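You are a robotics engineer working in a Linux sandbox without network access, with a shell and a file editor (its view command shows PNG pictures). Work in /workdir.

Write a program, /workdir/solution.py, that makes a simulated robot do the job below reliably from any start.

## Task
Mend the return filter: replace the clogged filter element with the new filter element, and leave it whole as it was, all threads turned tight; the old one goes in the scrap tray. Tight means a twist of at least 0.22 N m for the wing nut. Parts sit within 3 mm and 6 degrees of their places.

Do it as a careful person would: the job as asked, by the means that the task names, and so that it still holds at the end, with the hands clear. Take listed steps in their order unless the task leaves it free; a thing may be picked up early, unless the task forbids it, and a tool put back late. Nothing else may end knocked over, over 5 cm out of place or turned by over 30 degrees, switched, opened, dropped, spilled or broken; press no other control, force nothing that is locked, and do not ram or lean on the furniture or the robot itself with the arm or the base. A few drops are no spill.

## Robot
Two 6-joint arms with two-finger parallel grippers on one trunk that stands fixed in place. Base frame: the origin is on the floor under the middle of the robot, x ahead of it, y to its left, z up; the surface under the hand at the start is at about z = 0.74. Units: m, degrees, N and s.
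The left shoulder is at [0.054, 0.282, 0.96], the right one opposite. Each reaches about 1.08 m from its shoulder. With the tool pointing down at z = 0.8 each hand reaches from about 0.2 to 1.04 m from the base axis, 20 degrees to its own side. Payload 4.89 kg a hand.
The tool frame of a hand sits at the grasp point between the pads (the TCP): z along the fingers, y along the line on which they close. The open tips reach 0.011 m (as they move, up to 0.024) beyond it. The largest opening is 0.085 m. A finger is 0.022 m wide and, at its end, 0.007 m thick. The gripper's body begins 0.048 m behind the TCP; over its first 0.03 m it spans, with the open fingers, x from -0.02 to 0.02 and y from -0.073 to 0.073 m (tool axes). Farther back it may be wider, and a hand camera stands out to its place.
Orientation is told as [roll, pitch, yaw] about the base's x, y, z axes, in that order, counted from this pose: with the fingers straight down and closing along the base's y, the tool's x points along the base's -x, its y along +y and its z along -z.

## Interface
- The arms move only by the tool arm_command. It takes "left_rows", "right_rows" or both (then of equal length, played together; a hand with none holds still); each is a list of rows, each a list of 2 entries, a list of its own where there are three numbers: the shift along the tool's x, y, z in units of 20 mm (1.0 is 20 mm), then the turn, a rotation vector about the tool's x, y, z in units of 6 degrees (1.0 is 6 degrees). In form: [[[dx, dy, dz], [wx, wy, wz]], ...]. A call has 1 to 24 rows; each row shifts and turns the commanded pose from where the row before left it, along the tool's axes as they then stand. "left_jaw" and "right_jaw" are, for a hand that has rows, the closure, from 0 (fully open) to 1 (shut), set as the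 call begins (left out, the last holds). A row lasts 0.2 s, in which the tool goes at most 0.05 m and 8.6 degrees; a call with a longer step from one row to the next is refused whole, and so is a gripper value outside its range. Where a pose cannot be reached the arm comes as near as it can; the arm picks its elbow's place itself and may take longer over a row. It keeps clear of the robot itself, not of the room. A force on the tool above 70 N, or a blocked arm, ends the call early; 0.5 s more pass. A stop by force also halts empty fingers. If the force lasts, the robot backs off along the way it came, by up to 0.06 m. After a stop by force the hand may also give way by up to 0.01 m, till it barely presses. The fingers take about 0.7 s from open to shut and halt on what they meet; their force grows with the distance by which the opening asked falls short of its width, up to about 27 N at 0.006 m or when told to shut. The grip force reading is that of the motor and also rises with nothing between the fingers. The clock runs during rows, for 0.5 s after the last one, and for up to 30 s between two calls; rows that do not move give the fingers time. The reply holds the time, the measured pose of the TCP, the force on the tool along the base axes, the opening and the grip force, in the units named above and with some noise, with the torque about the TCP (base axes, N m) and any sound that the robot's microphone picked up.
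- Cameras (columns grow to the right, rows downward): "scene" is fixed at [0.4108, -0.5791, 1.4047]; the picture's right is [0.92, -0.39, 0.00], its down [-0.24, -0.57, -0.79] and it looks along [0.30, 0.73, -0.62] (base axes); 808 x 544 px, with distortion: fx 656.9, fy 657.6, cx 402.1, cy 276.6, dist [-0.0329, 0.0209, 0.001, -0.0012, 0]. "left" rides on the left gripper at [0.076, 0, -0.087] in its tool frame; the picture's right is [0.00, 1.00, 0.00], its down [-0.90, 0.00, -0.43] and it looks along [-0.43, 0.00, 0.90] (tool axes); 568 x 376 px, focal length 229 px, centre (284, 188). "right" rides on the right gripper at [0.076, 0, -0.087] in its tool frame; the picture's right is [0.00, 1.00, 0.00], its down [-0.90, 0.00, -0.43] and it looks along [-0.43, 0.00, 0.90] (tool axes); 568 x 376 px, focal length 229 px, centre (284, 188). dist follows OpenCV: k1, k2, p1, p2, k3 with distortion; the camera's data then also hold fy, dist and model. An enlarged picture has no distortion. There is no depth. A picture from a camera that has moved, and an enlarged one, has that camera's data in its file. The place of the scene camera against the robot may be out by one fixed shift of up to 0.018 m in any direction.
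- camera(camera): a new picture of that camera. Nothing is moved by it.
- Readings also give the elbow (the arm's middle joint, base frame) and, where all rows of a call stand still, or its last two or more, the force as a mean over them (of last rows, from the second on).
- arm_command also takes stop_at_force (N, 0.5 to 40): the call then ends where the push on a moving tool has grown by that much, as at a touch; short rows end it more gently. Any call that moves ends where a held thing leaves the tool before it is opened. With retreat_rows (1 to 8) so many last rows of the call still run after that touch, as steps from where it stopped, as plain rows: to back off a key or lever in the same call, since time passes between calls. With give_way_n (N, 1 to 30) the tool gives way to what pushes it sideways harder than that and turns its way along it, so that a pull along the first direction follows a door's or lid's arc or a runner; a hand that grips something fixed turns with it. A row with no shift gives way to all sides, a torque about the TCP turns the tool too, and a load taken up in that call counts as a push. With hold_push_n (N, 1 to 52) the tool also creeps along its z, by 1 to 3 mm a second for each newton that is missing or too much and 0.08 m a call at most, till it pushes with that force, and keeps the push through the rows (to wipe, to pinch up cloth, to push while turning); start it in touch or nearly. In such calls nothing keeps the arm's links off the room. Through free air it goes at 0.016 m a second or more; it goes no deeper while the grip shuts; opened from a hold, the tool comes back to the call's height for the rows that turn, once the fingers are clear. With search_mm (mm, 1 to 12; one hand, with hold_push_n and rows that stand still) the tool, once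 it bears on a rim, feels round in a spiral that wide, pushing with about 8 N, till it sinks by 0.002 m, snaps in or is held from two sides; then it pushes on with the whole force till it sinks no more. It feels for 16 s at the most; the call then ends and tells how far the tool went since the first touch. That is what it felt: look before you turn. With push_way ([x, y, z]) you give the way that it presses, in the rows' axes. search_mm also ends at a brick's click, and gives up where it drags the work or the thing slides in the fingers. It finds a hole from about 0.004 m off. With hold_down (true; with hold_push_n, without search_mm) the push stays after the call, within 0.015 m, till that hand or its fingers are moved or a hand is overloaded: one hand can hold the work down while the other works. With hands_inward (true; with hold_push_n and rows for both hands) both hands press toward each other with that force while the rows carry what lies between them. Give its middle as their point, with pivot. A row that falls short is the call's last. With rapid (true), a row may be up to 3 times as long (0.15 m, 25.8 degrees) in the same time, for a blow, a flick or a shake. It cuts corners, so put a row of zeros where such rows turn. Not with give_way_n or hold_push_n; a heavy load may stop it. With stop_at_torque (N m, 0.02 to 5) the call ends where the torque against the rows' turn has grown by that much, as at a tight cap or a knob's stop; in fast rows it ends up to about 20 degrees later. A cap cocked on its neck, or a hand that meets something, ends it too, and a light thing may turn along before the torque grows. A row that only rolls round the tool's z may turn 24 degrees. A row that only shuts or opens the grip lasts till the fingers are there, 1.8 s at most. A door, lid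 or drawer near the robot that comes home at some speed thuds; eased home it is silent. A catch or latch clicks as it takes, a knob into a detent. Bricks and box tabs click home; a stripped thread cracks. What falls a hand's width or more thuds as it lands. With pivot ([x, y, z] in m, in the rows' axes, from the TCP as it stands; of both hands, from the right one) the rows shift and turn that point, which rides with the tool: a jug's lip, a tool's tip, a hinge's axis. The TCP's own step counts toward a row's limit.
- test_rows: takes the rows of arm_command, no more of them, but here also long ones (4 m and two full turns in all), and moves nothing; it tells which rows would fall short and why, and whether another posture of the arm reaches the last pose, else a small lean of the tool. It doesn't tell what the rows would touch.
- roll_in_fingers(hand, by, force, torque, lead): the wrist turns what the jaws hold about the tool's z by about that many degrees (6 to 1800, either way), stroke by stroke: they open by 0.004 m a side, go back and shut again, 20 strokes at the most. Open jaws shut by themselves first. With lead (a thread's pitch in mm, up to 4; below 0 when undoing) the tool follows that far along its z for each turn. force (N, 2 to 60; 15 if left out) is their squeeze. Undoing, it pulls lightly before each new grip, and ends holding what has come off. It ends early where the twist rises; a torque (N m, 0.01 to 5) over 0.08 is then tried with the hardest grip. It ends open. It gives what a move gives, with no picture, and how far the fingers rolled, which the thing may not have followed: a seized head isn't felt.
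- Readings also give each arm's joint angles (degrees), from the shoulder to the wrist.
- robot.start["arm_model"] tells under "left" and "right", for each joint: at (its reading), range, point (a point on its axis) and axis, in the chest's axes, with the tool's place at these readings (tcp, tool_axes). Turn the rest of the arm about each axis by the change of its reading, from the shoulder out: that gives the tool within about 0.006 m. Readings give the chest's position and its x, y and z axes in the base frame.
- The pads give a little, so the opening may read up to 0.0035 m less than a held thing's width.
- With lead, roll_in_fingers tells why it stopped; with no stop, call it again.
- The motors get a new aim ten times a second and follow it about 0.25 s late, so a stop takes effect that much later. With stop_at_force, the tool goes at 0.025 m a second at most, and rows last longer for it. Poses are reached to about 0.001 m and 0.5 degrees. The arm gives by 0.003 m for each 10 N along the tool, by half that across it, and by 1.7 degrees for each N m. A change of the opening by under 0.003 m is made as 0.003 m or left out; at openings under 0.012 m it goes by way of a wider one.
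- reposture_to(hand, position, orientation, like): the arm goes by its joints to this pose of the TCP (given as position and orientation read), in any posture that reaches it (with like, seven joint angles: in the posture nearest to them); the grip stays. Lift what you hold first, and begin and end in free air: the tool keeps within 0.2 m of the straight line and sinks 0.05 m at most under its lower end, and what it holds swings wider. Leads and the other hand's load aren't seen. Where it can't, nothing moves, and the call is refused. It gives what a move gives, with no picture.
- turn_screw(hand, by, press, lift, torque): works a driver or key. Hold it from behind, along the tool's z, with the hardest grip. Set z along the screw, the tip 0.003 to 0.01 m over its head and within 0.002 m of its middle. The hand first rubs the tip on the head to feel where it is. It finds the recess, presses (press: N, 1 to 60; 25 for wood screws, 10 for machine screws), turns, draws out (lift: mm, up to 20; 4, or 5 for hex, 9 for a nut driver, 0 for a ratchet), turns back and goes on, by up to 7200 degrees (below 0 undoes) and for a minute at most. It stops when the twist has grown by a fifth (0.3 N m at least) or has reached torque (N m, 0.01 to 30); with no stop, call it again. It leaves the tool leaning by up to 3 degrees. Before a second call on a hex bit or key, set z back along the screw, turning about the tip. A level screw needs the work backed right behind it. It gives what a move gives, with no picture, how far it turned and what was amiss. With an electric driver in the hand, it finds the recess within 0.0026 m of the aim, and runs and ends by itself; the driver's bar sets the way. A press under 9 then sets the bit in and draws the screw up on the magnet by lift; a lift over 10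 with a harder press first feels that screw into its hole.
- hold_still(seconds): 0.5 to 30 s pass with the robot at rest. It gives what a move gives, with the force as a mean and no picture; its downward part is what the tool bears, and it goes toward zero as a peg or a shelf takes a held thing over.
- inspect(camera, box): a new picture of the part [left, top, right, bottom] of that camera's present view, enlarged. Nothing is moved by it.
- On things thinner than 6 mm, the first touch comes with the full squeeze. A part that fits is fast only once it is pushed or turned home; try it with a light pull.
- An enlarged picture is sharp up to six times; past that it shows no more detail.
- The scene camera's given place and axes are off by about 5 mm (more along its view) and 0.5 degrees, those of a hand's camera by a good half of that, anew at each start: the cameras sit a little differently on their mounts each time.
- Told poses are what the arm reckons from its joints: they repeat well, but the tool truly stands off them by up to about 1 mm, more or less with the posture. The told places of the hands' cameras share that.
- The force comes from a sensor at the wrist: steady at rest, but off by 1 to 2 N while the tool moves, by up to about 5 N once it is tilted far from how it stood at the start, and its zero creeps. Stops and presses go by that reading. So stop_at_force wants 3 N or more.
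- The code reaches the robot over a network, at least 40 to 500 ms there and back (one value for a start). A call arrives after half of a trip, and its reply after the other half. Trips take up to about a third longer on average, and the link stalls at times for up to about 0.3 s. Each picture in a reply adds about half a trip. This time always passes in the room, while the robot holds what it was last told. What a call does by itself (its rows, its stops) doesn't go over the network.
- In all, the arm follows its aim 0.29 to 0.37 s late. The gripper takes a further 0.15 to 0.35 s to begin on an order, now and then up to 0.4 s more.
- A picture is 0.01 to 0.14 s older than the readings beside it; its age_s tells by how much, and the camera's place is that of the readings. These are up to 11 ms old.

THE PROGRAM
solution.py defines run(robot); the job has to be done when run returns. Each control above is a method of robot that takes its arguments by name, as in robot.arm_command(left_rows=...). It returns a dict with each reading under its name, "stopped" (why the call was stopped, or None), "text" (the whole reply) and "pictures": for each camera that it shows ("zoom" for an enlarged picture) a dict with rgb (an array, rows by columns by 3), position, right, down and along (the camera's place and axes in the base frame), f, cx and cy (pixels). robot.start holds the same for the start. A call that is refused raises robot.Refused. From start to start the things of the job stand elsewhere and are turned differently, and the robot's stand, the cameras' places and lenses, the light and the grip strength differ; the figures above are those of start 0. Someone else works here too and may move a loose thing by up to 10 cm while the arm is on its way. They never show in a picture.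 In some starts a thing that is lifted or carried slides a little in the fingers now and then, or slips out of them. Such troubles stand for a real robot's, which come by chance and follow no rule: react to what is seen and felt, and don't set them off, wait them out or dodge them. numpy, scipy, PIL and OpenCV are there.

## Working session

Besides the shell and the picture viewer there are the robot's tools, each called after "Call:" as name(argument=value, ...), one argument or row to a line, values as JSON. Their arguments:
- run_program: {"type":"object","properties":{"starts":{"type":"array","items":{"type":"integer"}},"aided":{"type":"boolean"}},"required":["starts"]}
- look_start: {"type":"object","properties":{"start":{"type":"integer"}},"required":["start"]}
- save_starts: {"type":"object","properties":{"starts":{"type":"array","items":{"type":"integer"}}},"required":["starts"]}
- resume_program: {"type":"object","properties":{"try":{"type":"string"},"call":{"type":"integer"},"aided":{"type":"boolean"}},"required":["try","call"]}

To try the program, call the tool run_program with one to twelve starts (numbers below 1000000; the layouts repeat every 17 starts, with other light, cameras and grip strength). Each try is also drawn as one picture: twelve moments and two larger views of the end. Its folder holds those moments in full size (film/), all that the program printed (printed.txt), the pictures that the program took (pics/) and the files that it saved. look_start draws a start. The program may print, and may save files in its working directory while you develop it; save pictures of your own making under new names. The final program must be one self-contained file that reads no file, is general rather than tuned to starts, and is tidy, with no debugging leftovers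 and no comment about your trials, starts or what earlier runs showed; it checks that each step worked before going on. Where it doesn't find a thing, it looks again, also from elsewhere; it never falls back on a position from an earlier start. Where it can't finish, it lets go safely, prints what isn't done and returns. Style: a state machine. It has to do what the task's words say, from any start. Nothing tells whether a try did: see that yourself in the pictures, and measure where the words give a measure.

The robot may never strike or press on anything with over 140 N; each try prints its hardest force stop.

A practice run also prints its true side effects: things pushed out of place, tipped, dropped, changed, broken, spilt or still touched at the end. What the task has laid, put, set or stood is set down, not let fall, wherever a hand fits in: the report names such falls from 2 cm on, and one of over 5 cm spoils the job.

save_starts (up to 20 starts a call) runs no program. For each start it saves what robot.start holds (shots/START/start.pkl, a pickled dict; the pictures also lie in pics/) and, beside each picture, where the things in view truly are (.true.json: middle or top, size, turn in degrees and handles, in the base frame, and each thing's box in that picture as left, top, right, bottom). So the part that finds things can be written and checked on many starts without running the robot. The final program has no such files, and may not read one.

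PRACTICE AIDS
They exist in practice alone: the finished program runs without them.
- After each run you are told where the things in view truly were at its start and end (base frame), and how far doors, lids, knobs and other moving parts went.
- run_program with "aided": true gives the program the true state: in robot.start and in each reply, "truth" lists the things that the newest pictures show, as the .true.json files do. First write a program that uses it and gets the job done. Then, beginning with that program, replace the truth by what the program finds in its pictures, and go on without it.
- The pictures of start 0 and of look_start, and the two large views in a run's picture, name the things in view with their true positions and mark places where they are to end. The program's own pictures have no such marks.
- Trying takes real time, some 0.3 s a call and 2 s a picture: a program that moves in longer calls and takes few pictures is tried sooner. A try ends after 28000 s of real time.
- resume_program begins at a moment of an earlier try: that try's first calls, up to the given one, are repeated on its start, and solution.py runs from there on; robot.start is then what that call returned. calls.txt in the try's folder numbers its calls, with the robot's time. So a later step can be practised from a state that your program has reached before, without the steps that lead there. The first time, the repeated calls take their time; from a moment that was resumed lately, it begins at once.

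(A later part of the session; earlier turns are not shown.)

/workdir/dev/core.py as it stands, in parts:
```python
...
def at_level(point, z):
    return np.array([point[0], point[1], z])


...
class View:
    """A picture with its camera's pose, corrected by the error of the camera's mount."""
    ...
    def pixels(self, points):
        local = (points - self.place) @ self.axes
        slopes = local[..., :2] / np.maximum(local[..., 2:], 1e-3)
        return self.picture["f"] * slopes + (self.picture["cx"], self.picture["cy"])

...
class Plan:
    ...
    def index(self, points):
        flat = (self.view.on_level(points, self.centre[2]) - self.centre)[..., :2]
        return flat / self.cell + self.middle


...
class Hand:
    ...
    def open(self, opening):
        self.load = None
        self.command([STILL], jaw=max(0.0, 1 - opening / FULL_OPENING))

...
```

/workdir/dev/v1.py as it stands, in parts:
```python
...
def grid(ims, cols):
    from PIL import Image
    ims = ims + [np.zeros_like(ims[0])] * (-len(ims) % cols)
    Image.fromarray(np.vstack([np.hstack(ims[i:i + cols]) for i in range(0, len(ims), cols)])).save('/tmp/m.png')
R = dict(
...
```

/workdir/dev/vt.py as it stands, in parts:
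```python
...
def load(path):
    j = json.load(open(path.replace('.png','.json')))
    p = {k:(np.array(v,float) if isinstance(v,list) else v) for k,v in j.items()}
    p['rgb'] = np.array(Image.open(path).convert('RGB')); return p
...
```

Call:
run_program(
  starts=[17,18,19,20,21,22,23,24,25,26,27,28],
  aided=true,
)

```text
start 17: the program ran to its end; ended at 527 s after 364 calls; force stops 0; side effects: filter old was dropped, not set down; clogged filter element was let fall 9 cm into its place; picture: runs/015_start17/film.png
truly, at the start (base frame, m): new filter element middle [0.828, 0.149, 0.762], turned 99.0 degrees; filter housing middle [0.685, 0.04, 0.82], turned -90.0 degrees; sealing collar middle [0.685, 0.04, 0.866], turned -90.0 degrees; wing nut middle [0.685, 0.04, 0.879], turned -90.0 degrees; filter scrap top [0.725, -0.185, 0.744], turned -90.0 degrees; scrap tray middle [0.725, -0.185, 0.757], turned -90.0 degrees; filter head middle [0.685, 0.04, 0.814], turned -90.0 degrees
truly, at the end (base frame, m): new filter element middle [0.828, 0.149, 0.762], turned 99.0 degrees; magnet ring middle [0.556, -0.016, 0.744], turned -88.0 degrees; element spring middle [0.605, 0.035, 0.749], turned -77.0 degrees; filter housing middle [0.632, 0.223, 0.77], turned -163.0 degrees; sealing collar middle [0.622, 0.04, 0.748], turned -90.0 degrees; wing nut middle [0.614, -0.004, 0.749], turned 79.0 degrees; clogged filter element middle [0.565, 0.11, 0.762], turned -158.0 degrees; filter scrap top [0.725, -0.185, 0.744], turned -90.0 degrees; filter head middle [0.685, 0.04, 0.814], turned -90.0 degrees; scrap tray middle [0.725, -0.185, 0.757], turned -90.0 degrees; leaflet middle [1.002, 0.153, 0.873], turned -80.0 degrees

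start 18: the program ran to its end; ended at 660 s after 444 calls; force stops 0; side effects: filter bypass on the floor; picture: runs/015_start18/film.png
truly, at the start (base frame, m): new filter element middle [0.707, 0.223, 0.762], turned -97.0 degrees; filter housing middle [0.835, 0.09, 0.82], turned -90.0 degrees; sealing collar middle [0.835, 0.09, 0.866], turned -90.0 degrees; wing nut middle [0.835, 0.09, 0.879], turned -90.0 degrees; filter scrap top [0.875, -0.135, 0.744], turned -90.0 degrees
truly, at the end (base frame, m): new filter element middle [0.707, 0.223, 0.762], turned -97.0 degrees; bypass disc middle [0.257, 0.134, 0.004], turned -111.0 degrees; magnet ring middle [0.757, 0.083, 0.755], turned -84.0 degrees; element spring middle [0.745, 0.09, 0.746], turned -89.0 degrees; filter housing middle [0.536, 0.2, 0.769], turned -115.0 degrees; sealing collar middle [0.767, 0.072, 0.743], turned -61.0 degrees; wing nut middle [0.744, 0.018, 0.749], turned 151.0 degrees; clogged filter element middle [0.851, 0.181, 0.762], turned -92.0 degrees; filter scrap top [0.875, -0.135, 0.744], turned -90.0 degrees; filter head middle [0.835, 0.09, 0.814], turned -89.0 degrees; leaflet middle [1.112, -0.008, 0.873], turned -103.0 degrees; scrap tray middle [0.875, -0.135, 0.757], turned -90.0 degrees

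start 19: the program ran to its end; ended at 539 s after 404 calls; force stops 0; side effects: filter old was dropped, not set down; clogged filter element was let fall 8 cm into its place; picture: runs/015_start19/film.png
truly, at the start (base frame, m): new filter element middle [0.833, 0.162, 0.762], turned -88.0 degrees; filter housing middle [0.835, 0.04, 0.82], turned -90.0 degrees; sealing collar middle [0.835, 0.04, 0.866], turned -90.0 degrees; wing nut middle [0.835, 0.04, 0.879], turned -90.0 degrees; filter scrap top [0.875, -0.185, 0.744], turned -90.0 degrees; filter head middle [0.835, 0.04, 0.814], turned -90.0 degrees; scrap tray middle [0.875, -0.185, 0.757], turned -90.0 degrees
truly, at the end (base frame, m): new filter element middle [0.833, 0.162, 0.762], turned -88.0 degrees; bypass disc middle [0.713, 0.037, 0.744], turned -110.0 degrees; magnet ring middle [0.756, 0.101, 0.744], turned -92.0 degrees; element spring middle [0.716, 0.09, 0.746], turned -90.0 degrees; filter housing middle [0.613, -0.122, 0.782], turned -1.0 degrees; sealing collar middle [0.801, -0.034, 0.748], turned -96.0 degrees; wing nut middle [0.677, 0.086, 0.749], turned 112.0 degrees; clogged filter element middle [0.741, -0.018, 0.762], turned -98.0 degrees; filter scrap top [0.875, -0.185, 0.744], turned -90.0 degrees; filter head middle [0.835, 0.04, 0.814], turned -90.0 degrees; scrap tray middle [0.875, -0.185, 0.757], turned -90.0 degrees; leaflet middle [1.135, 0.11, 0.873], turned -77.0 degrees

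start 20: the program crashed; ended at 293 s after 234 calls; force stops 0; side effects: none; picture: runs/015_start20/film.png
truly, at the start (base frame, m): new filter element middle [0.802, 0.306, 0.762], turned -41.0 degrees; filter housing middle [0.835, 0.09, 0.82], turned -90.0 degrees; sealing collar middle [0.835, 0.09, 0.866], turned -90.0 degrees; wing nut middle [0.835, 0.09, 0.879], turned -90.0 degrees; filter scrap top [0.875, -0.135, 0.744], turned -90.0 degrees
truly, at the end (base frame, m): new filter element middle [0.802, 0.306, 0.762], turned -41.0 degrees; bypass disc middle [0.834, 0.09, 0.833], turned -91.0 degrees; magnet ring middle [0.835, 0.09, 0.841], turned -91.0 degrees; filter housing middle [0.831, 0.096, 0.841], turned -87.0 degrees; sealing collar middle [0.759, 0.095, 0.743], turned -76.0 degrees; wing nut middle [0.76, -0.02, 0.749], turned 92.0 degrees; clogged filter element middle [0.835, 0.089, 0.807], turned -90.0 degrees; filter scrap top [0.875, -0.135, 0.744], turned -90.0 degrees; filter head middle [0.835, 0.09, 0.814], turned -90.0 degrees; leaflet middle [1.062, -0.033, 0.873], turned -87.0 degrees; scrap tray middle [0.875, -0.135, 0.757], turned -90.0 degrees
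Traceback (most recent call last):
  File "solution.py", line 1189, in run
    try: _run(_Proxy(robot))
         ~~~~^^^^^^^^^^^^^^^
  File "solution.py", line 1251, in _exp
    (job.undo if part is NUT else job.strip)()
    ~~~~~~~~~~~~~~~~~~~~~~~~~~~~~~~~~~~~~~~~^^
  File "solution.py", line 1167, in g
    try: r = f(*a, **k)
             ~^^^^^^^^^
  File "solution.py", line 624, in strip
    self.find_stud(hand)
    ~~~~~~~~~~~~~~^^^^^^
  File "solution.py", line 861, in find_stud
    raise Setback("the stud is not to be seen")
<run_path>.Setback: the stud is not to be seen

start 21: the program ran to its end; ended at 516 s after 378 calls; force stops 0; side effects: filter old was dropped, not set down; picture: runs/015_start21/film.png
truly, at the start (base frame, m): new filter element middle [0.927, 0.269, 0.762], turned -126.0 degrees; filter housing middle [0.835, 0.09, 0.82], turned -90.0 degrees; sealing collar middle [0.835, 0.09, 0.866], turned -90.0 degrees; wing nut middle [0.835, 0.09, 0.879], turned -90.0 degrees; filter scrap top [0.875, -0.135, 0.744], turned -90.0 degrees
truly, at the end (base frame, m): new filter element middle [0.927, 0.269, 0.762], turned -126.0 degrees; bypass disc middle [0.737, 0.128, 0.744], turned -157.0 degrees; magnet ring middle [0.736, 0.066, 0.744], turned -102.0 degrees; element spring middle [0.67, 0.096, 0.746], turned -93.0 degrees; filter housing middle [0.52, 0.171, 0.769], turned -109.0 degrees; sealing collar middle [0.77, 0.085, 0.747], turned -120.0 degrees; wing nut middle [0.818, 0.006, 0.749], turned -176.0 degrees; clogged filter element middle [0.865, 0.244, 0.762], turned -148.0 degrees; filter scrap top [0.875, -0.135, 0.744], turned -90.0 degrees; filter head middle [0.835, 0.089, 0.814], turned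 -90.0 degrees; leaflet middle [1.116, 0.027, 0.873], turned -97.0 degrees; scrap tray middle [0.875, -0.135, 0.757], turned -90.0 degrees

start 22: the program ran to its end; ended at 550 s after 390 calls; force stops 0; side effects: filter old was dropped, not set down; clogged filter element was let fall 14 cm into its place; picture: runs/015_start22/film.png
truly, at the start (base frame, m): new filter element middle [0.646, 0.044, 0.762], turned 147.0 degrees; filter housing middle [0.735, -0.01, 0.82], turned -90.0 degrees; sealing collar middle [0.735, -0.01, 0.866], turned -90.0 degrees; wing nut middle [0.735, -0.01, 0.879], turned -90.0 degrees; filter scrap top [0.775, -0.235, 0.744], turned -90.0 degrees; filter head middle [0.735, -0.01, 0.814], turned -90.0 degrees; scrap tray middle [0.775, -0.235, 0.757], turned -90.0 degrees
truly, at the end (base frame, m): new filter element middle [0.646, 0.044, 0.762], turned 147.0 degrees; bypass disc middle [0.666, -0.135, 0.753], turned -90.0 degrees; magnet ring middle [0.627, 0.093, 0.744], turned -75.0 degrees; filter housing middle [0.533, -0.104, 0.769], turned -65.0 degrees; sealing collar middle [0.672, -0.014, 0.748], turned 56.0 degrees; wing nut middle [0.705, -0.124, 0.749], turned 91.0 degrees; clogged filter element middle [0.615, -0.043, 0.762], turned -93.0 degrees; filter scrap top [0.775, -0.235, 0.744], turned -90.0 degrees; filter head middle [0.735, -0.01, 0.814], turned -90.0 degrees; scrap tray middle [0.775, -0.235, 0.757], turned -90.0 degrees; leaflet middle [1.023, -0.053, 0.873], turned -74.0 degrees

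start 23: the program ran to its end; ended at 462 s after 373 calls; force stops 0; side effects: filter seal is still touched; filter old was dropped, not set down; clogged filter element was let fall 12 cm into its place; picture: runs/015_start23/film.png
truly, at the start (base frame, m): new filter element middle [0.67, 0.345, 0.762], turned 1.0 degrees; filter housing middle [0.685, 0.09, 0.82], turned -90.0 degrees; sealing collar middle [0.685, 0.09, 0.866], turned -90.0 degrees; wing nut middle [0.685, 0.09, 0.879], turned -90.0 degrees; filter scrap top [0.725, -0.135, 0.744], turned -90.0 degrees; scrap tray middle [0.725, -0.135, 0.757], turned -90.0 degrees; filter head middle [0.685, 0.09, 0.814], turned -90.0 degrees
truly, at the end (base frame, m): new filter element middle [0.67, 0.345, 0.762], turned 1.0 degrees; bypass disc middle [0.607, -0.029, 0.744], turned -118.0 degrees; magnet ring middle [0.614, 0.071, 0.744], turned -103.0 degrees; element spring middle [0.765, 0.125, 0.749], turned -90.0 degrees; filter housing middle [0.485, 0.102, 0.782], turned -85.0 degrees; wing nut middle [0.668, -0.058, 0.762], turned -87.0 degrees; clogged filter element middle [0.569, 0.13, 0.762], turned -94.0 degrees; filter scrap top [0.725, -0.135, 0.744], turned -90.0 degrees; filter head middle [0.685, 0.09, 0.814], turned -90.0 degrees; scrap tray middle [0.725, -0.135, 0.757], turned -90.0 degrees; leaflet middle [0.962, 0.062, 0.873], turned -99.0 degrees

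start 24: the program ran to its end; ended at 537 s after 439 calls; force stops 0; side effects: clogged filter element was let fall 4 cm into its place; picture: runs/015_start24/film.png
truly, at the start (base frame, m): new filter element middle [0.864, 0.283, 0.762], turned 127.0 degrees; filter housing middle [0.785, 0.14, 0.82], turned -90.0 degrees; sealing collar middle [0.785, 0.14, 0.866], turned -90.0 degrees; wing nut middle [0.785, 0.14, 0.879], turned -90.0 degrees; filter scrap top [0.825, -0.085, 0.744], turned -90.0 degrees
truly, at the end (base frame, m): new filter element middle [0.864, 0.283, 0.762], turned 127.0 degrees; bypass disc middle [0.613, 0.219, 0.744], turned -81.0 degrees; filter housing middle [0.755, 0.283, 0.77], turned -170.0 degrees; wing nut middle [0.769, 0.038, 0.749], turned 117.0 degrees; clogged filter element middle [0.689, 0.091, 0.762], turned -90.0 degrees; filter scrap top [0.825, -0.085, 0.744], turned -90.0 degrees; filter head middle [0.785, 0.14, 0.814], turned -90.0 degrees; scrap tray middle [0.825, -0.085, 0.757], turned -90.0 degrees; leaflet middle [1.091, 0.018, 0.873], turned -81.0 degrees

start 25: the program ran to its end; ended at 487 s after 380 calls; force stops 0; side effects: filter old was dropped, not set down; clogged filter element was let fall 13 cm into its place; picture: runs/015_start25/film.png
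truly, at the start (base frame, m): new filter element middle [0.868, 0.235, 0.762], turned 154.0 degrees; filter housing middle [0.835, 0.04, 0.82], turned -90.0 degrees; sealing collar middle [0.835, 0.04, 0.866], turned -90.0 degrees; wing nut middle [0.835, 0.04, 0.879], turned -90.0 degrees; filter scrap top [0.875, -0.185, 0.744], turned -90.0 degrees
truly, at the end (base frame, m): new filter element middle [0.868, 0.235, 0.762], turned 154.0 degrees; bypass disc middle [0.681, 0.008, 0.75], turned 61.0 degrees; magnet ring middle [0.656, 0.003, 0.744], turned 166.0 degrees; element spring middle [0.736, 0.062, 0.749], turned -14.0 degrees; filter housing middle [0.782, 0.178, 0.77], turned 13.0 degrees; sealing collar middle [0.763, 0.029, 0.743], turned -88.0 degrees; wing nut middle [0.689, 0.101, 0.749], turned -160.0 degrees; clogged filter element middle [0.745, -0.009, 0.762], turned -83.0 degrees; filter scrap top [0.875, -0.185, 0.744], turned -90.0 degrees; filter head middle [0.835, 0.04, 0.814], turned -90.0 degrees; scrap tray middle [0.875, -0.185, 0.757], turned -90.0 degrees; leaflet middle [1.083, 0.116, 0.873], turned -91.0 degrees

start 26: the program crashed; ended at 398 s after 308 calls; force stops 0; side effects: filter seal on the floor; picture: runs/015_start26/film.png
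truly, at the start (base frame, m): new filter element middle [0.787, 0.287, 0.762], turned -25.0 degrees; filter housing middle [0.785, -0.01, 0.82], turned -90.0 degrees; sealing collar middle [0.785, -0.01, 0.866], turned -90.0 degrees; wing nut middle [0.785, -0.01, 0.879], turned -90.0 degrees; filter scrap top [0.825, -0.235, 0.744], turned -90.0 degrees
truly, at the end (base frame, m): new filter element middle [0.787, 0.287, 0.762], turned -25.0 degrees; bypass disc middle [0.785, -0.01, 0.833], turned -90.0 degrees; magnet ring middle [0.705, -0.103, 0.744], turned -87.0 degrees; element spring middle [0.781, -0.086, 0.749], turned -157.0 degrees; filter housing middle [0.655, 0.005, 0.782], turned -106.0 degrees; sealing collar middle [-1.086, 6.515, 0.012], turned 106.0 degrees; wing nut middle [0.757, -0.206, 0.749], turned 98.0 degrees; clogged filter element middle [0.786, -0.01, 0.807], turned -90.0 degrees; filter scrap top [0.825, -0.235, 0.744], turned -90.0 degrees; filter head middle [0.785, -0.01, 0.814], turned -90.0 degrees; scrap tray middle [0.825, -0.235, 0.757], turned -90.0 degrees; leaflet middle [0.961, 0.067, 0.873], turned -87.0 degrees
Traceback (most recent call last):
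  File "solution.py", line 1189, in run
    try: _run(_Proxy(robot))
         ~~~~^^^^^^^^^^^^^^^
  File "solution.py", line 1251, in _exp
    (job.undo if part is NUT else job.strip)()
    ~~~~~~~~~~~~~~~~~~~~~~~~~~~~~~~~~~~~~~~~^^
  File "solution.py", line 1167, in g
    try: r = f(*a, **k)
             ~^^^^^^^^^
  File "solution.py", line 632, in strip
    self.set_down(hand, spot)
    ~~~~~~~~~~~~~^^^^^^^^^^^^
  File "solution.py", line 1167, in g
    try: r = f(*a, **k)
             ~^^^^^^^^^
  File "solution.py", line 996, in set_down
    self.carry(hand, spot)
    ~~~~~~~~~~^^^^^^^^^^^^
  File "solution.py", line 1167, in g
    try: r = f(*a, **k)
             ~^^^^^^^^^
  File "solution.py", line 803, in carry
    hand.move(way[0] - hand.hold)
    ~~~~~~~~~^^^^^^^^^^^^^^^^^^^^
  File "solution.py", line 1208, in _move
    _mv(h, mid)
    ~~~^^^^^^^^
  File "solution.py", line 422, in move
    if self.command(rows[first:last], **stops):
       ~~~~~~~~~~~~^^^^^^^^^^^^^^^^^^^^^^^^^^^
  File "solution.py", line 396, in command
    raise Setback(f"the {self.load.name} slipped out")
<run_path>.Setback: the magnet ring slipped out

start 27: the program ran to its end; ended at 584 s after 382 calls; force stops 0; side effects: filter old was dropped, not set down; clogged filter element was let fall 9 cm into its place; picture: runs/015_start27/film.png
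truly, at the start (base frame, m): new filter element middle [0.803, 0.201, 0.762], turned -127.0 degrees; filter housing middle [0.735, -0.06, 0.82], turned -90.0 degrees; sealing collar middle [0.735, -0.06, 0.866], turned -90.0 degrees; wing nut middle [0.735, -0.06, 0.879], turned -90.0 degrees; filter scrap top [0.775, -0.285, 0.744], turned -90.0 degrees
truly, at the end (base frame, m): new filter element middle [0.803, 0.201, 0.762], turned -127.0 degrees; magnet ring middle [0.74, 0.034, 0.744], turned 115.0 degrees; element spring middle [0.817, -0.1, 0.746], turned 96.0 degrees; filter housing middle [0.658, -0.061, 0.787], turned -79.0 degrees; sealing collar middle [0.669, -0.056, 0.743], turned -87.0 degrees; wing nut middle [0.616, -0.133, 0.749], turned -90.0 degrees; clogged filter element middle [0.702, 0.073, 0.762], turned 170.0 degrees; filter scrap top [0.775, -0.285, 0.744], turned -90.0 degrees; filter head middle [0.735, -0.06, 0.814], turned -90.0 degrees; leaflet middle [1.021, -0.004, 0.873], turned -101.0 degrees; scrap tray middle [0.775, -0.285, 0.757], turned -90.0 degrees

start 28: the program ran to its end; ended at 538 s after 423 calls; force stops 0; side effects: filter old was dropped, not set down; clogged filter element was let fall 14 cm into its place; picture: runs/015_start28/film.png
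truly, at the start (base frame, m): new filter element middle [0.916, 0.309, 0.762], turned -144.0 degrees; filter housing middle [0.835, 0.14, 0.82], turned -90.0 degrees; sealing collar middle [0.835, 0.14, 0.866], turned -90.0 degrees; wing nut middle [0.835, 0.14, 0.879], turned -90.0 degrees; filter scrap top [0.875, -0.085, 0.744], turned -90.0 degrees
truly, at the end (base frame, m): new filter element middle [0.916, 0.309, 0.762], turned -144.0 degrees; bypass disc middle [0.761, 0.09, 0.748], turned -92.0 degrees; magnet ring middle [0.8, 0.165, 0.782], turned -97.0 degrees; element spring middle [0.55, 0.282, 0.749], turned -49.0 degrees; filter housing middle [0.776, 0.389, 0.77], turned -160.0 degrees; sealing collar middle [0.722, 0.143, 0.743], turned -98.0 degrees; wing nut middle [0.728, 0.015, 0.749], turned 92.0 degrees; clogged filter element middle [0.787, 0.243, 0.762], turned 172.0 degrees; filter scrap top [0.875, -0.085, 0.744], turned -90.0 degrees; filter head middle [0.835, 0.14, 0.814], turned -90.0 degrees; leaflet middle [1.128, 0.143, 0.873], turned -79.0 degrees; scrap tray middle [0.875, -0.085, 0.757], turned -90.0 degrees
```

```bash
cd /workdir; grep -h '^DROP' runs/015_*/log.txt | sort | sed 's/DROP //; s/filter //' | cut -c1-150
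```

```text
bypass disc build h=0.050 fromstud=0.171 ([0.607, -0.029, 0.744], 'tilt', 180, 'rolled 0.028')
bypass disc build h=0.053 fromstud=0.104 ([0.761, 0.09, 0.748], 'tilt', 11, 'rolled 0.016')
bypass disc build h=0.085 fromstud=0.164 ([0.722, 0.031, 0.744], 'tilt', 180, 'rolled 0.051')
bypass disc build h=0.086 fromstud=0.074 ([0.681, 0.008, 0.75], 'tilt', 16, 'rolled 0.087')
bypass disc build h=0.102 fromstud=0.113 ([0.737, 0.128, 0.744], 'tilt', 180, 'rolled 0.016')
bypass disc build h=0.134 fromstud=0.048 ([0.257, 0.134, 0.004], 'tilt', 0, 'rolled 0.533')
bypass disc build h=0.142 fromstud=0.040 ([0.613, 0.219, 0.744], 'tilt', 0, 'rolled 0.150')
bypass disc build h=0.144 fromstud=0.038 ([0.392, 0.202, 0.744], 'tilt', 180, 'rolled 0.297')
bypass disc strip h=0.056 fromstud=0.114 ([0.733, 0.066, 0.744], 'tilt', 0, 'rolled 0.012')
bypass disc strip h=0.058 fromstud=0.107 ([0.733, -0.003, 0.744], 'tilt', 0, 'rolled 0.016')
bypass disc strip h=0.072 fromstud=0.108 ([0.709, 0.108, 0.744], 'tilt', 0, 'rolled 0.026')
bypass disc strip h=0.080 fromstud=0.100 ([0.596, 0.108, 0.744], 'tilt', 0, 'rolled 0.012')
bypass disc strip h=0.109 fromstud=0.097 ([0.666, -0.135, 0.753], 'tilt', 27, 'rolled 0.045')
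bypass disc strip h=0.127 fromstud=0.052 ([0.689, 0.169, 0.744], 'tilt', 0, 'rolled 0.048')
bypass disc strip h=0.134 fromstud=0.049 ([0.574, -0.081, 0.744], 'tilt', 180, 'rolled 0.161')
bypass disc strip h=0.155 fromstud=0.014 ([0.632, 0.206, 0.744], 'tilt', 180, 'rolled 0.220')
bypass disc strip h=0.155 fromstud=0.035 ([0.553, 0.009, 0.744], 'tilt', 180, 'rolled 0.251')
bypass disc strip h=0.155 fromstud=0.035 ([1.045, 0.649, 0.759], 'tilt', 93, 'rolled 0.754')
clogged element build h=0.027 fromstud=0.125 ([0.689, 0.091, 0.762], 'tilt', 0, 'rolled 0.017')
clogged element build h=0.053 fromstud=0.101 ([0.851, 0.181, 0.762], 'tilt', 0, 'rolled 0.008')
clogged element build h=0.075 fromstud=0.112 ([0.615, -0.043, 0.762], 'tilt', 180, 'rolled 0.014')
clogged element build h=0.081 fromstud=0.082 ([0.702, 0.073, 0.762], 'tilt', 90, 'rolled 0.062')
clogged element build h=0.088 fromstud=0.083 ([0.565, 0.11, 0.762], 'tilt', 180, 'rolled 0.056')
clogged element build h=0.091 fromstud=0.077 ([0.741, -0.018, 0.762], 'tilt', 90, 'rolled 0.035')
clogged element strip h=0.031 fromstud=0.123 ([0.67, 0.08, 0.762], 'tilt', 0, 'rolled 0.007')
clogged element strip h=0.037 fromstud=0.121 ([0.58, 0.119, 0.762], 'tilt', 0, 'rolled 0.010')
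clogged element strip h=0.051 fromstud=0.114 ([0.677, 0.041, 0.762], 'tilt', 0, 'rolled 0.004')
clogged element strip h=0.072 fromstud=0.097 ([0.858, 0.208, 0.762], 'tilt', 0, 'rolled 0.024')
clogged element strip h=0.092 fromstud=0.086 ([0.736, -0.031, 0.762], 'tilt', 0, 'rolled 0.038')
clogged element strip h=0.126 fromstud=0.056 ([0.569, 0.13, 0.762], 'tilt', 90, 'rolled 0.068')
clogged element strip h=0.142 fromstud=0.045 ([0.577, -0.046, 0.762], 'tilt', 180, 'rolled 0.120')
clogged element strip h=0.143 fromstud=0.044 ([0.865, 0.244, 0.762], 'tilt', 90, 'rolled 0.123')
clogged element strip h=0.144 fromstud=0.044 ([0.745, -0.009, 0.762], 'tilt', 90, 'rolled 0.061')
clogged element strip h=0.152 fromstud=0.038 ([0.787, 0.243, 0.762], 'tilt', 90, 'rolled 0.078')
element spring build h=0.042 fromstud=0.095 ([0.781, -0.086, 0.749], 'tilt', 90, 'rolled 0.054')
element spring build h=0.056 fromstud=0.091 ([0.817, -0.1, 0.746], 'tilt', 180, 'rolled 0.001')
element spring build h=0.060 fromstud=0.145 ([0.683, -0.13, 0.746], 'tilt', 180, 'rolled 0.014')
element spring build h=0.068 fromstud=0.079 ([0.55, 0.282, 0.749], 'tilt', 90, 'rolled 0.242')
element spring build h=0.094 fromstud=0.074 ([0.527, 0.199, 0.746], 'tilt', 0, 'rolled 0.195')
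element spring build h=0.115 fromstud=0.055 ([0.736, 0.062, 0.749], 'tilt', 90, 'rolled 0.054')
element spring strip h=0.043 fromstud=0.111 ([0.707, 0.023, 0.746], 'tilt', 0, 'rolled 0.019')
element spring strip h=0.067 fromstud=0.137 ([0.658, -0.183, 0.746], 'tilt', 180, 'rolled 0.053')
element spring strip h=0.074 fromstud=0.093 ([0.75, 0.204, 0.746], 'tilt', 0, 'rolled 0.015')
element spring strip h=0.077 fromstud=0.094 ([0.817, -0.1, 0.746], 'tilt', 180, 'rolled 0.024')
element spring strip h=0.079 fromstud=0.081 ([0.747, 0.09, 0.746], 'tilt', 0, 'rolled 0.008')
element spring strip h=0.081 fromstud=0.078 ([0.745, 0.09, 0.746], 'tilt', 0, 'rolled 0.012')
element spring strip h=0.092 fromstud=0.073 ([0.74, 0.017, 0.746], 'tilt', 0, 'rolled 0.025')
element spring strip h=0.092 fromstud=0.084 ([0.72, -0.095, 0.746], 'tilt', 0, 'rolled 0.022')
element spring strip h=0.101 fromstud=0.062 ([0.649, 0.13, 0.746], 'tilt', 0, 'rolled 0.075')
element spring strip h=0.140 fromstud=0.031 ([0.634, 0.04, 0.761], 'tilt', 0, 'rolled 0.019')
element spring strip h=0.148 fromstud=0.036 ([0.765, 0.125, 0.749], 'tilt', 90, 'rolled 0.052')
housing build h=0.083 fromstud=0.090 ([0.536, 0.2, 0.769], 'tilt', 90, 'rolled 0.232')
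housing build h=0.145 fromstud=0.050 ([0.776, 0.389, 0.77], 'tilt', 90, 'rolled 0.208')
housing strip h=0.050 fromstud=0.116 ([0.712, 0.11, 0.783], 'tilt', 0, 'rolled 0.010')
housing strip h=0.061 fromstud=0.110 ([0.811, 0.262, 0.783], 'tilt', 0, 'rolled 0.018')
housing strip h=0.103 fromstud=0.081 ([0.782, 0.178, 0.77], 'tilt', 90, 'rolled 0.069')
housing strip h=0.131 fromstud=0.057 ([0.755, 0.283, 0.77], 'tilt', 90, 'rolled 0.089')
housing strip h=0.135 fromstud=0.057 ([0.485, 0.102, 0.782], 'tilt', 180, 'rolled 0.144')
housing strip h=0.136 fromstud=0.057 ([0.632, 0.223, 0.77], 'tilt', 90, 'rolled 0.133')
housing strip h=0.138 fromstud=0.054 ([0.52, 0.171, 0.769], 'tilt', 90, 'rolled 0.277')
housing strip h=0.154 fromstud=0.030 ([0.613, -0.122, 0.782], 'tilt', 180, 'rolled 0.246')
housing strip h=0.155 fromstud=0.012 ([0.831, 0.096, 0.841], 'tilt', 15, 'rolled 0.004')
housing strip h=0.155 fromstud=0.019 ([0.655, 0.005, 0.782], 'tilt', 180, 'rolled 0.112')
housing strip h=0.155 fromstud=0.030 ([0.658, -0.061, 0.787], 'tilt', 121, 'rolled 0.048')
housing strip h=0.155 fromstud=0.036 ([0.533, -0.104, 0.77], 'tilt', 90, 'rolled 0.187')
magnet ring build h=0.032 fromstud=0.100 ([0.756, 0.101, 0.744], 'tilt', 0, 'rolled 0.008')
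magnet ring build h=0.075 fromstud=0.094 ([0.757, 0.083, 0.755], 'tilt', 14, 'rolled 0.015')
magnet ring build h=0.080 fromstud=0.074 ([0.658, 0.004, 0.744], 'tilt', 0, 'rolled 0.112')
magnet ring build h=0.098 fromstud=0.063 ([0.616, 0.072, 0.748], 'tilt', 165, 'rolled 0.013')
magnet ring build h=0.101 fromstud=0.061 ([0.736, 0.066, 0.744], 'tilt', 180, 'rolled 0.044')
magnet ring build h=0.109 fromstud=0.057 ([0.8, 0.165, 0.782], 'tilt', 0, 'rolled 0.012')
magnet ring build h=0.121 fromstud=0.074 ([0.74, 0.034, 0.744], 'tilt', 0, 'rolled 0.020')
magnet ring build h=0.142 fromstud=0.037 ([0.525, 0.129, 0.748], 'tilt', 166, 'rolled 0.223')
magnet ring strip h=0.031 fromstud=0.119 ([0.662, 0.14, 0.744], 'tilt', 0, 'rolled 0.004')
magnet ring strip h=0.052 fromstud=0.119 ([0.698, 0.079, 0.744], 'tilt', 0, 'rolled 0.019')
magnet ring strip h=0.076 fromstud=0.131 ([0.671, 0.123, 0.744], 'tilt', 0, 'rolled 0.017')
magnet ring strip h=0.089 fromstud=0.084 ([0.758, 0.108, 0.744], 'tilt', 0, 'rolled 0.018')
magnet ring strip h=0.096 fromstud=0.081 ([0.751, 0.2, 0.744], 'tilt', 0, 'rolled 0.026')
magnet ring strip h=0.115 fromstud=0.060 ([0.595, 0.051, 0.744], 'tilt', 0, 'rolled 0.040')
magnet ring strip h=0.118 fromstud=0.059 ([0.744, -0.006, 0.744], 'tilt', 0, 'rolled 0.044')
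magnet ring strip h=0.125 fromstud=0.052 ([0.745, 0.047, 0.744], 'tilt', 0, 'rolled 0.048')
magnet ring strip h=0.136 fromstud=0.042 ([0.571, 0.04, 0.744], 'tilt', 0, 'rolled 0.072')
magnet ring strip h=0.155 fromstud=0.027 ([0.737, 0.091, 0.744], 'tilt', 180, 'rolled 0.129')
sealing collar build h=0.072 fromstud=0.086 ([0.669, -0.056, 0.743], 'tilt', 0, 'rolled 0.019')
sealing collar build h=0.075 fromstud=0.078 ([0.77, 0.085, 0.747], 'tilt', 158, 'rolled 0.012')
sealing collar build h=0.077 fromstud=0.084 ([0.759, 0.095, 0.743], 'tilt', 0, 'rolled 0.008')
sealing collar build h=0.089 fromstud=0.090 ([0.682, -0.02, 0.751], 'tilt', 0, 'rolled 0.035')
sealing collar build h=0.094 fromstud=0.080 ([0.763, 0.029, 0.743], 'tilt', 0, 'rolled 0.007')
sealing collar build h=0.097 fromstud=0.069 ([0.767, 0.072, 0.743], 'tilt', 180, 'rolled 0.004')
sealing collar build h=0.101 fromstud=0.070 ([0.722, 0.143, 0.743], 'tilt', 0, 'rolled 0.043')
sealing collar build h=0.141 fromstud=0.041 ([0.762, -0.011, 0.866], 'tilt', 0, 'rolled 0.018')
sealing collar build h=0.146 fromstud=0.038 ([0.53, 0.154, 0.743], 'tilt', 0, 'rolled 0.217')
sealing collar build h=0.150 fromstud=0.029 ([0.661, 0.09, 0.866], 'tilt', 0, 'rolled 0.005')
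sealing collar strip h=0.012 fromstud=0.127 ([0.709, 0.02, 0.743], 'tilt', 0, 'rolled 0.001')
sealing collar strip h=0.013 fromstud=0.125 ([0.66, -0.009, 0.743], 'tilt', 0, 'rolled 0.001')
sealing collar strip h=0.042 fromstud=0.113 ([0.714, 0.142, 0.743], 'tilt', 0, 'rolled 0.009')
sealing collar strip h=0.052 fromstud=0.105 ([0.717, 0.095, 0.743], 'tilt', 0, 'rolled 0.015')
sealing collar strip h=0.058 fromstud=0.101 ([0.623, -0.058, 0.743], 'tilt', 0, 'rolled 0.012')
sealing collar strip h=0.066 fromstud=0.096 ([0.733, 0.084, 0.743], 'tilt', 0, 'rolled 0.009')
sealing collar strip h=0.072 fromstud=0.092 ([0.675, 0.133, 0.743], 'tilt', 0, 'rolled 0.019')
sealing collar strip h=0.084 fromstud=0.084 ([0.749, 0.063, 0.743], 'tilt', 0, 'rolled 0.027')
sealing collar strip h=0.094 fromstud=0.077 ([0.594, 0.091, 0.743], 'tilt', 0, 'rolled 0.014')
sealing collar strip h=0.140 fromstud=0.045 ([0.801, -0.034, 0.748], 'tilt', 22, 'rolled 0.065')
sealing collar strip h=0.142 fromstud=0.045 ([0.592, -0.036, 0.743], 'tilt', 0, 'rolled 0.104')
sealing collar strip h=0.147 fromstud=0.037 ([0.634, 0.04, 0.751], 'tilt', 0, 'rolled 0.014')
wing nut build h=0.021 fromstud=0.132 ([0.76, -0.02, 0.749], 'tilt', 0, 'rolled 0.001')
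wing nut build h=0.037 fromstud=0.122 ([0.769, 0.038, 0.749], 'tilt', 90, 'rolled 0.041')
wing nut build h=0.044 fromstud=0.115 ([0.614, -0.004, 0.749], 'tilt', 90, 'rolled 0.061')
wing nut build h=0.075 fromstud=0.085 ([0.744, 0.018, 0.749], 'tilt', 90, 'rolled 0.043')
wing nut build h=0.088 fromstud=0.090 ([0.677, 0.086, 0.749], 'tilt', 90, 'rolled 0.091')
wing nut build h=0.110 fromstud=0.077 ([0.818, 0.006, 0.749], 'tilt', 90, 'rolled 0.034')
wing nut build h=0.118 fromstud=0.071 ([0.705, -0.124, 0.749], 'tilt', 180, 'rolled 0.050')
wing nut build h=0.134 fromstud=0.061 ([0.757, -0.206, 0.749], 'tilt', 0, 'rolled 0.140')
wing nut strip h=0.018 fromstud=0.131 ([0.68, -0.128, 0.749], 'tilt', 0, 'rolled 0.001')
wing nut strip h=0.024 fromstud=0.130 ([0.681, -0.178, 0.749], 'tilt', 0, 'rolled 0.001')
wing nut strip h=0.027 fromstud=0.129 ([0.724, 0.022, 0.749], 'tilt', 0, 'rolled 0.007')
wing nut strip h=0.034 fromstud=0.125 ([0.626, -0.075, 0.749], 'tilt', 0, 'rolled 0.007')
wing nut strip h=0.063 fromstud=0.111 ([0.736, 0.126, 0.749], 'tilt', 0, 'rolled 0.020')
wing nut strip h=0.087 fromstud=0.090 ([0.777, 0.005, 0.749], 'tilt', 0, 'rolled 0.013')
wing nut strip h=0.089 fromstud=0.089 ([0.807, 0.054, 0.749], 'tilt', 0, 'rolled 0.010')
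wing nut strip h=0.106 fromstud=0.080 ([0.752, -0.096, 0.749], 'tilt', 0, 'rolled 0.013')
wing nut strip h=0.137 fromstud=0.058 ([0.689, 0.101, 0.749], 'tilt', 90, 'rolled 0.108')
wing nut strip h=0.144 fromstud=0.048 ([0.668, -0.058, 0.762], 'tilt', 114, 'rolled 0.103')
```

```bash
cd /workdir; cat > dev/dr.py <<'E'
import pickle,glob,numpy as np,cv2
def recs(run='015'):
    out=[]
    for f in sorted(glob.glob(f'/workdir/runs/{run}_start*/drops.pkl')):
        for r in pickle.load(open(f,'rb')):
            r['run']=f.split('/')[-2]; out.append(r)
    return out
def sheet(ims,cols,w=284,path='/tmp/m.png'):
    T=[]
    for im,txt in ims:
        im=cv2.resize(np.ascontiguousarray(im),(w,int(w*im.shape[0]/im.shape[1])),interpolation=cv2.INTER_AREA)
        cv2.putText(im,txt,(3,12),cv2.FONT_HERSHEY_SIMPLEX,0.4,(255,0,255),1); T.append(im)
    while len(T)%cols: T.append(np.zeros_like(T[0]))
    cv2.imwrite(path,np.vstack([np.hstack(T[i:i+cols]) for i in range(0,len(T),cols)])[...,::-1])
E
python3 - <<'E'
import sys; sys.path.insert(0,'dev')
from dr import *
R=recs(); print(len(R))
ims=[]
for name in ('bypass disc','magnet ring','sealing collar','element spring','clogged filter element','filter housing','wing nut'):
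    for lo,hi,n in ((0,1,1),(179,180,2)):
        for r in [r for r in R if r['part']==name and r['truth'] and lo<=r['truth']['tilt']<=hi and r['truth']['centre'][2]>.7][:n]:
            c=[p for p in r['pics'] if p['kind']=='close']
            ims.append((c[1]['picture']['rgb'],f"{R.index(r) if 0 else ''}{name} {r['truth']['tilt']}"))
sheet(ims,5,340)
E
```

```text
123
```

View /tmp/m.png

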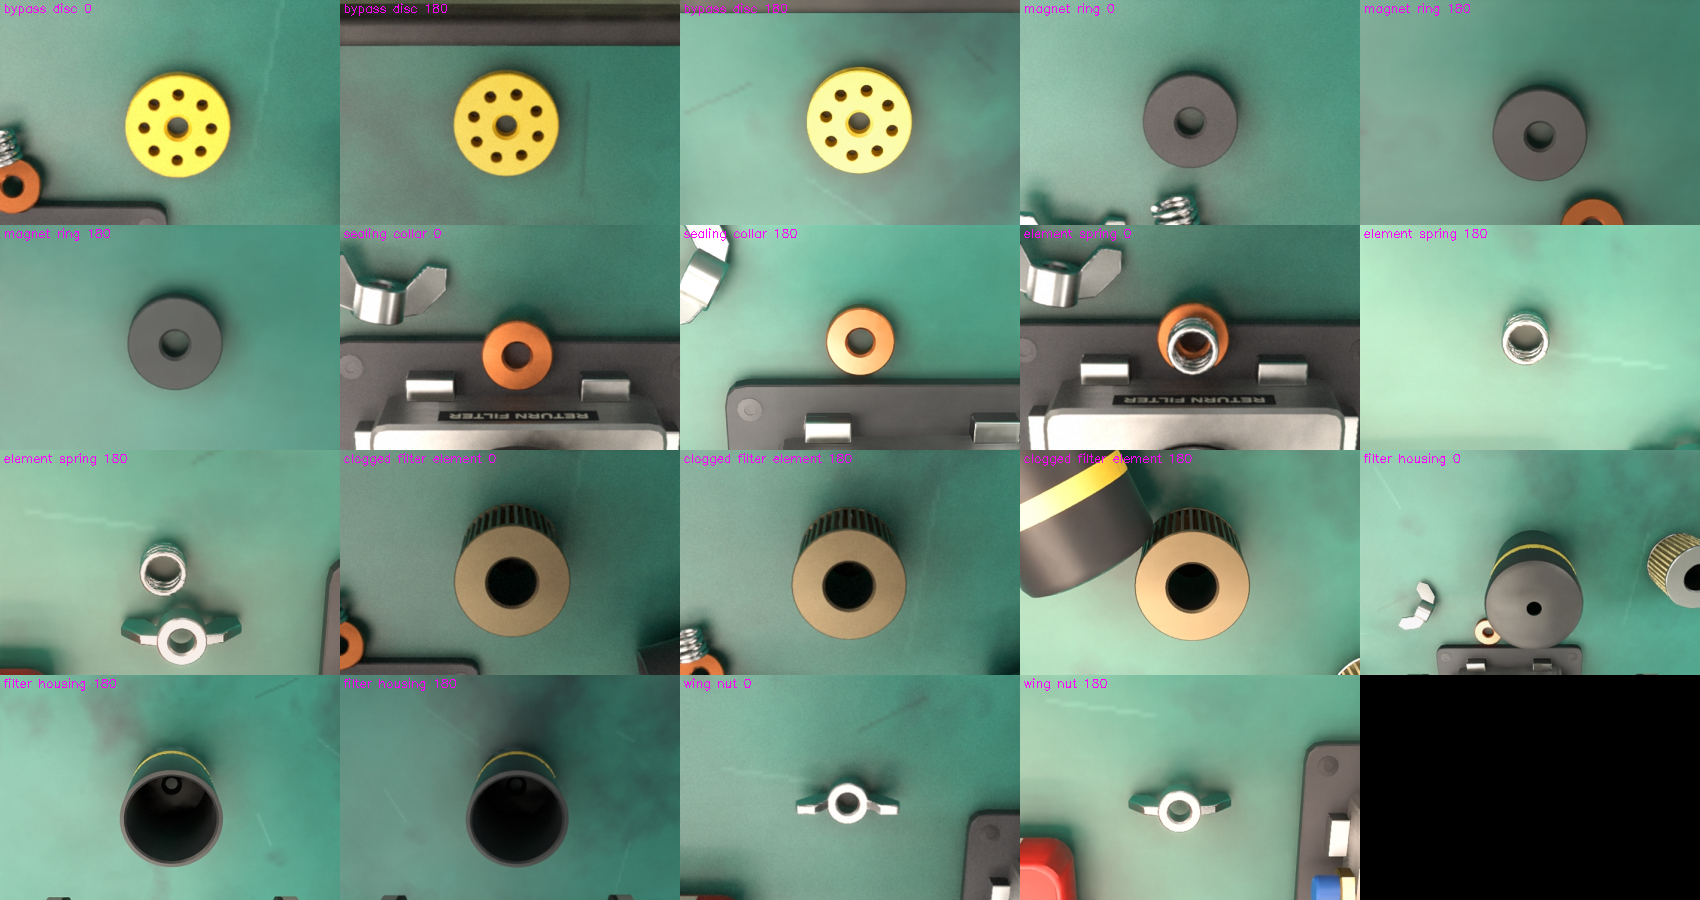

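```bash
cd /workdir; python3 - <<'E'
import sys; sys.path.insert(0,'dev')
from dr import *
R=recs()
ims=[]
H={'bypass disc':.004,'magnet ring':.004,'sealing collar':.0035,'element spring':.006,'clogged filter element':.022,'filter housing':.0425,'wing nut':.009}
for i,r in enumerate(R):
    t=r['truth']
    if not t or t['centre'][2]<.7: continue
    if (t['tilt'] in (0,180) and abs(t['centre'][2]-.74-H[r['part']])<.002): continue
    c=[p for p in r['pics'] if p['kind']=='close']
    ims.append((c[0]['picture']['rgb'],f"{i} {r['part'][-8:]} {t['tilt']} z{t['centre'][2]}"))
print(len(ims))
sheet(ims,7,270)
E
```

```text
41
```

View /tmp/m.png

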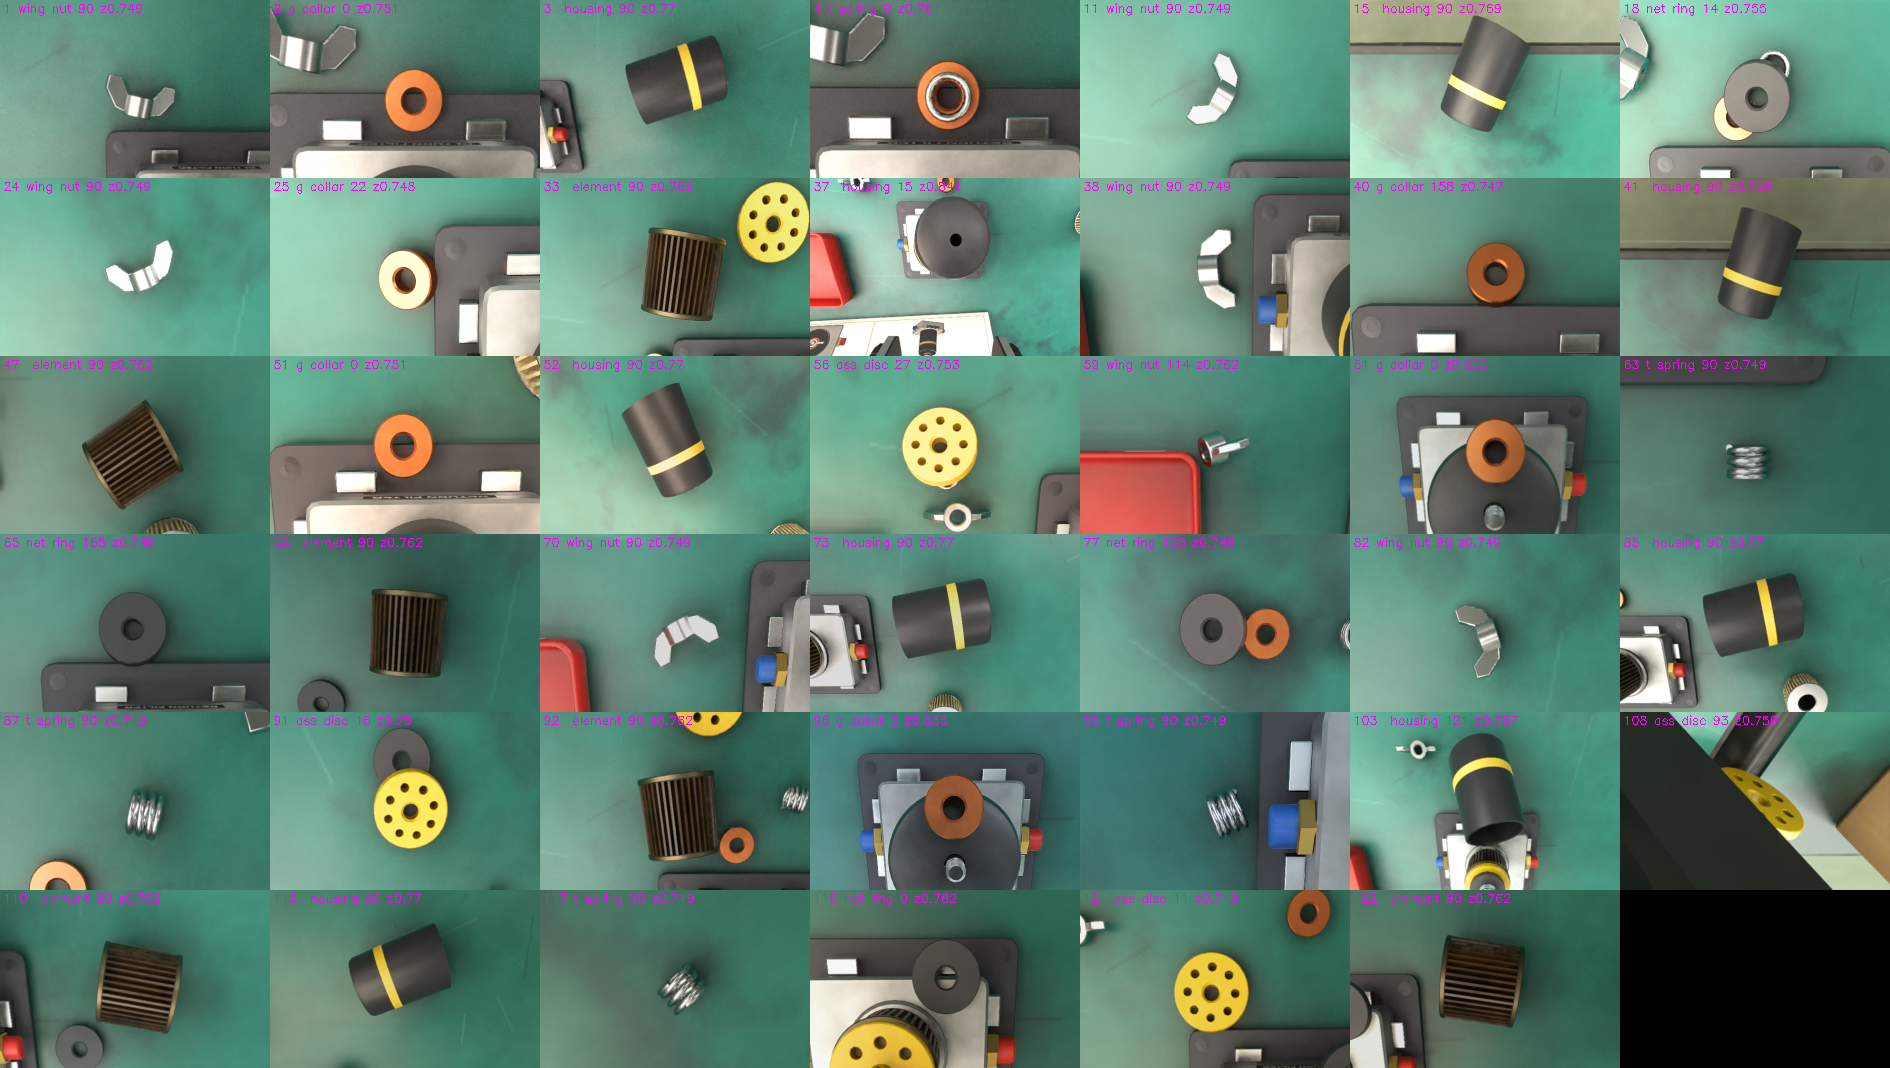

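```bash
cd /workdir; python3 - <<'E'
import sys; sys.path.insert(0,'dev')
from dr import *
import core as C
R=recs()
ims=[]
for i,z,half in ((3,.0588,.055),(52,.0588,.055),(47,.0446,.03),(122,.0446,.03),(11,.0102,.026),(24,.0102,.026),(70,.0102,.026),(82,.0102,.026),(63,.016,.013),(87,.016,.013),(117,.016,.013),(99,.016,.013)):
    r=R[i]; t=r['truth']; p=[p for p in r['pics'] if p['kind']=='close'][0]
    v=C.View(p['picture'],p['mount']); a=np.radians(t['yaw']); ex=np.array([np.cos(a),np.sin(a),0]); ey=np.cross(C.UP,ex)
    g=np.linspace(-half,half,460); P=C.at_level(t['centre'],.74+z)+g[None,:,None]*ex+g[:,None,None]*ey
    px=(v.pixels(P)-.5).astype('f4'); im=cv2.remap(p['picture']['rgb'],px,None,cv2.INTER_CUBIC)
    step=10 if half>.04 else 5
    for m in range(-60,61,step):
        k=int(round((m/1000+half)/2/half*459))
        if 0<=k<460:
            cv2.line(im,(k,450),(k,459),(255,0,0),1); cv2.line(im,(0,k),(9,k),(255,0,0),1); cv2.putText(im,str(m),(10,k+4),0,.35,(255,0,0)); cv2.putText(im,str(m),(k-8,447),0,.35,(255,0,0))
    ims.append((im,f"{i}"))
sheet(ims,4,460)
E
```

```text
(no output)
```

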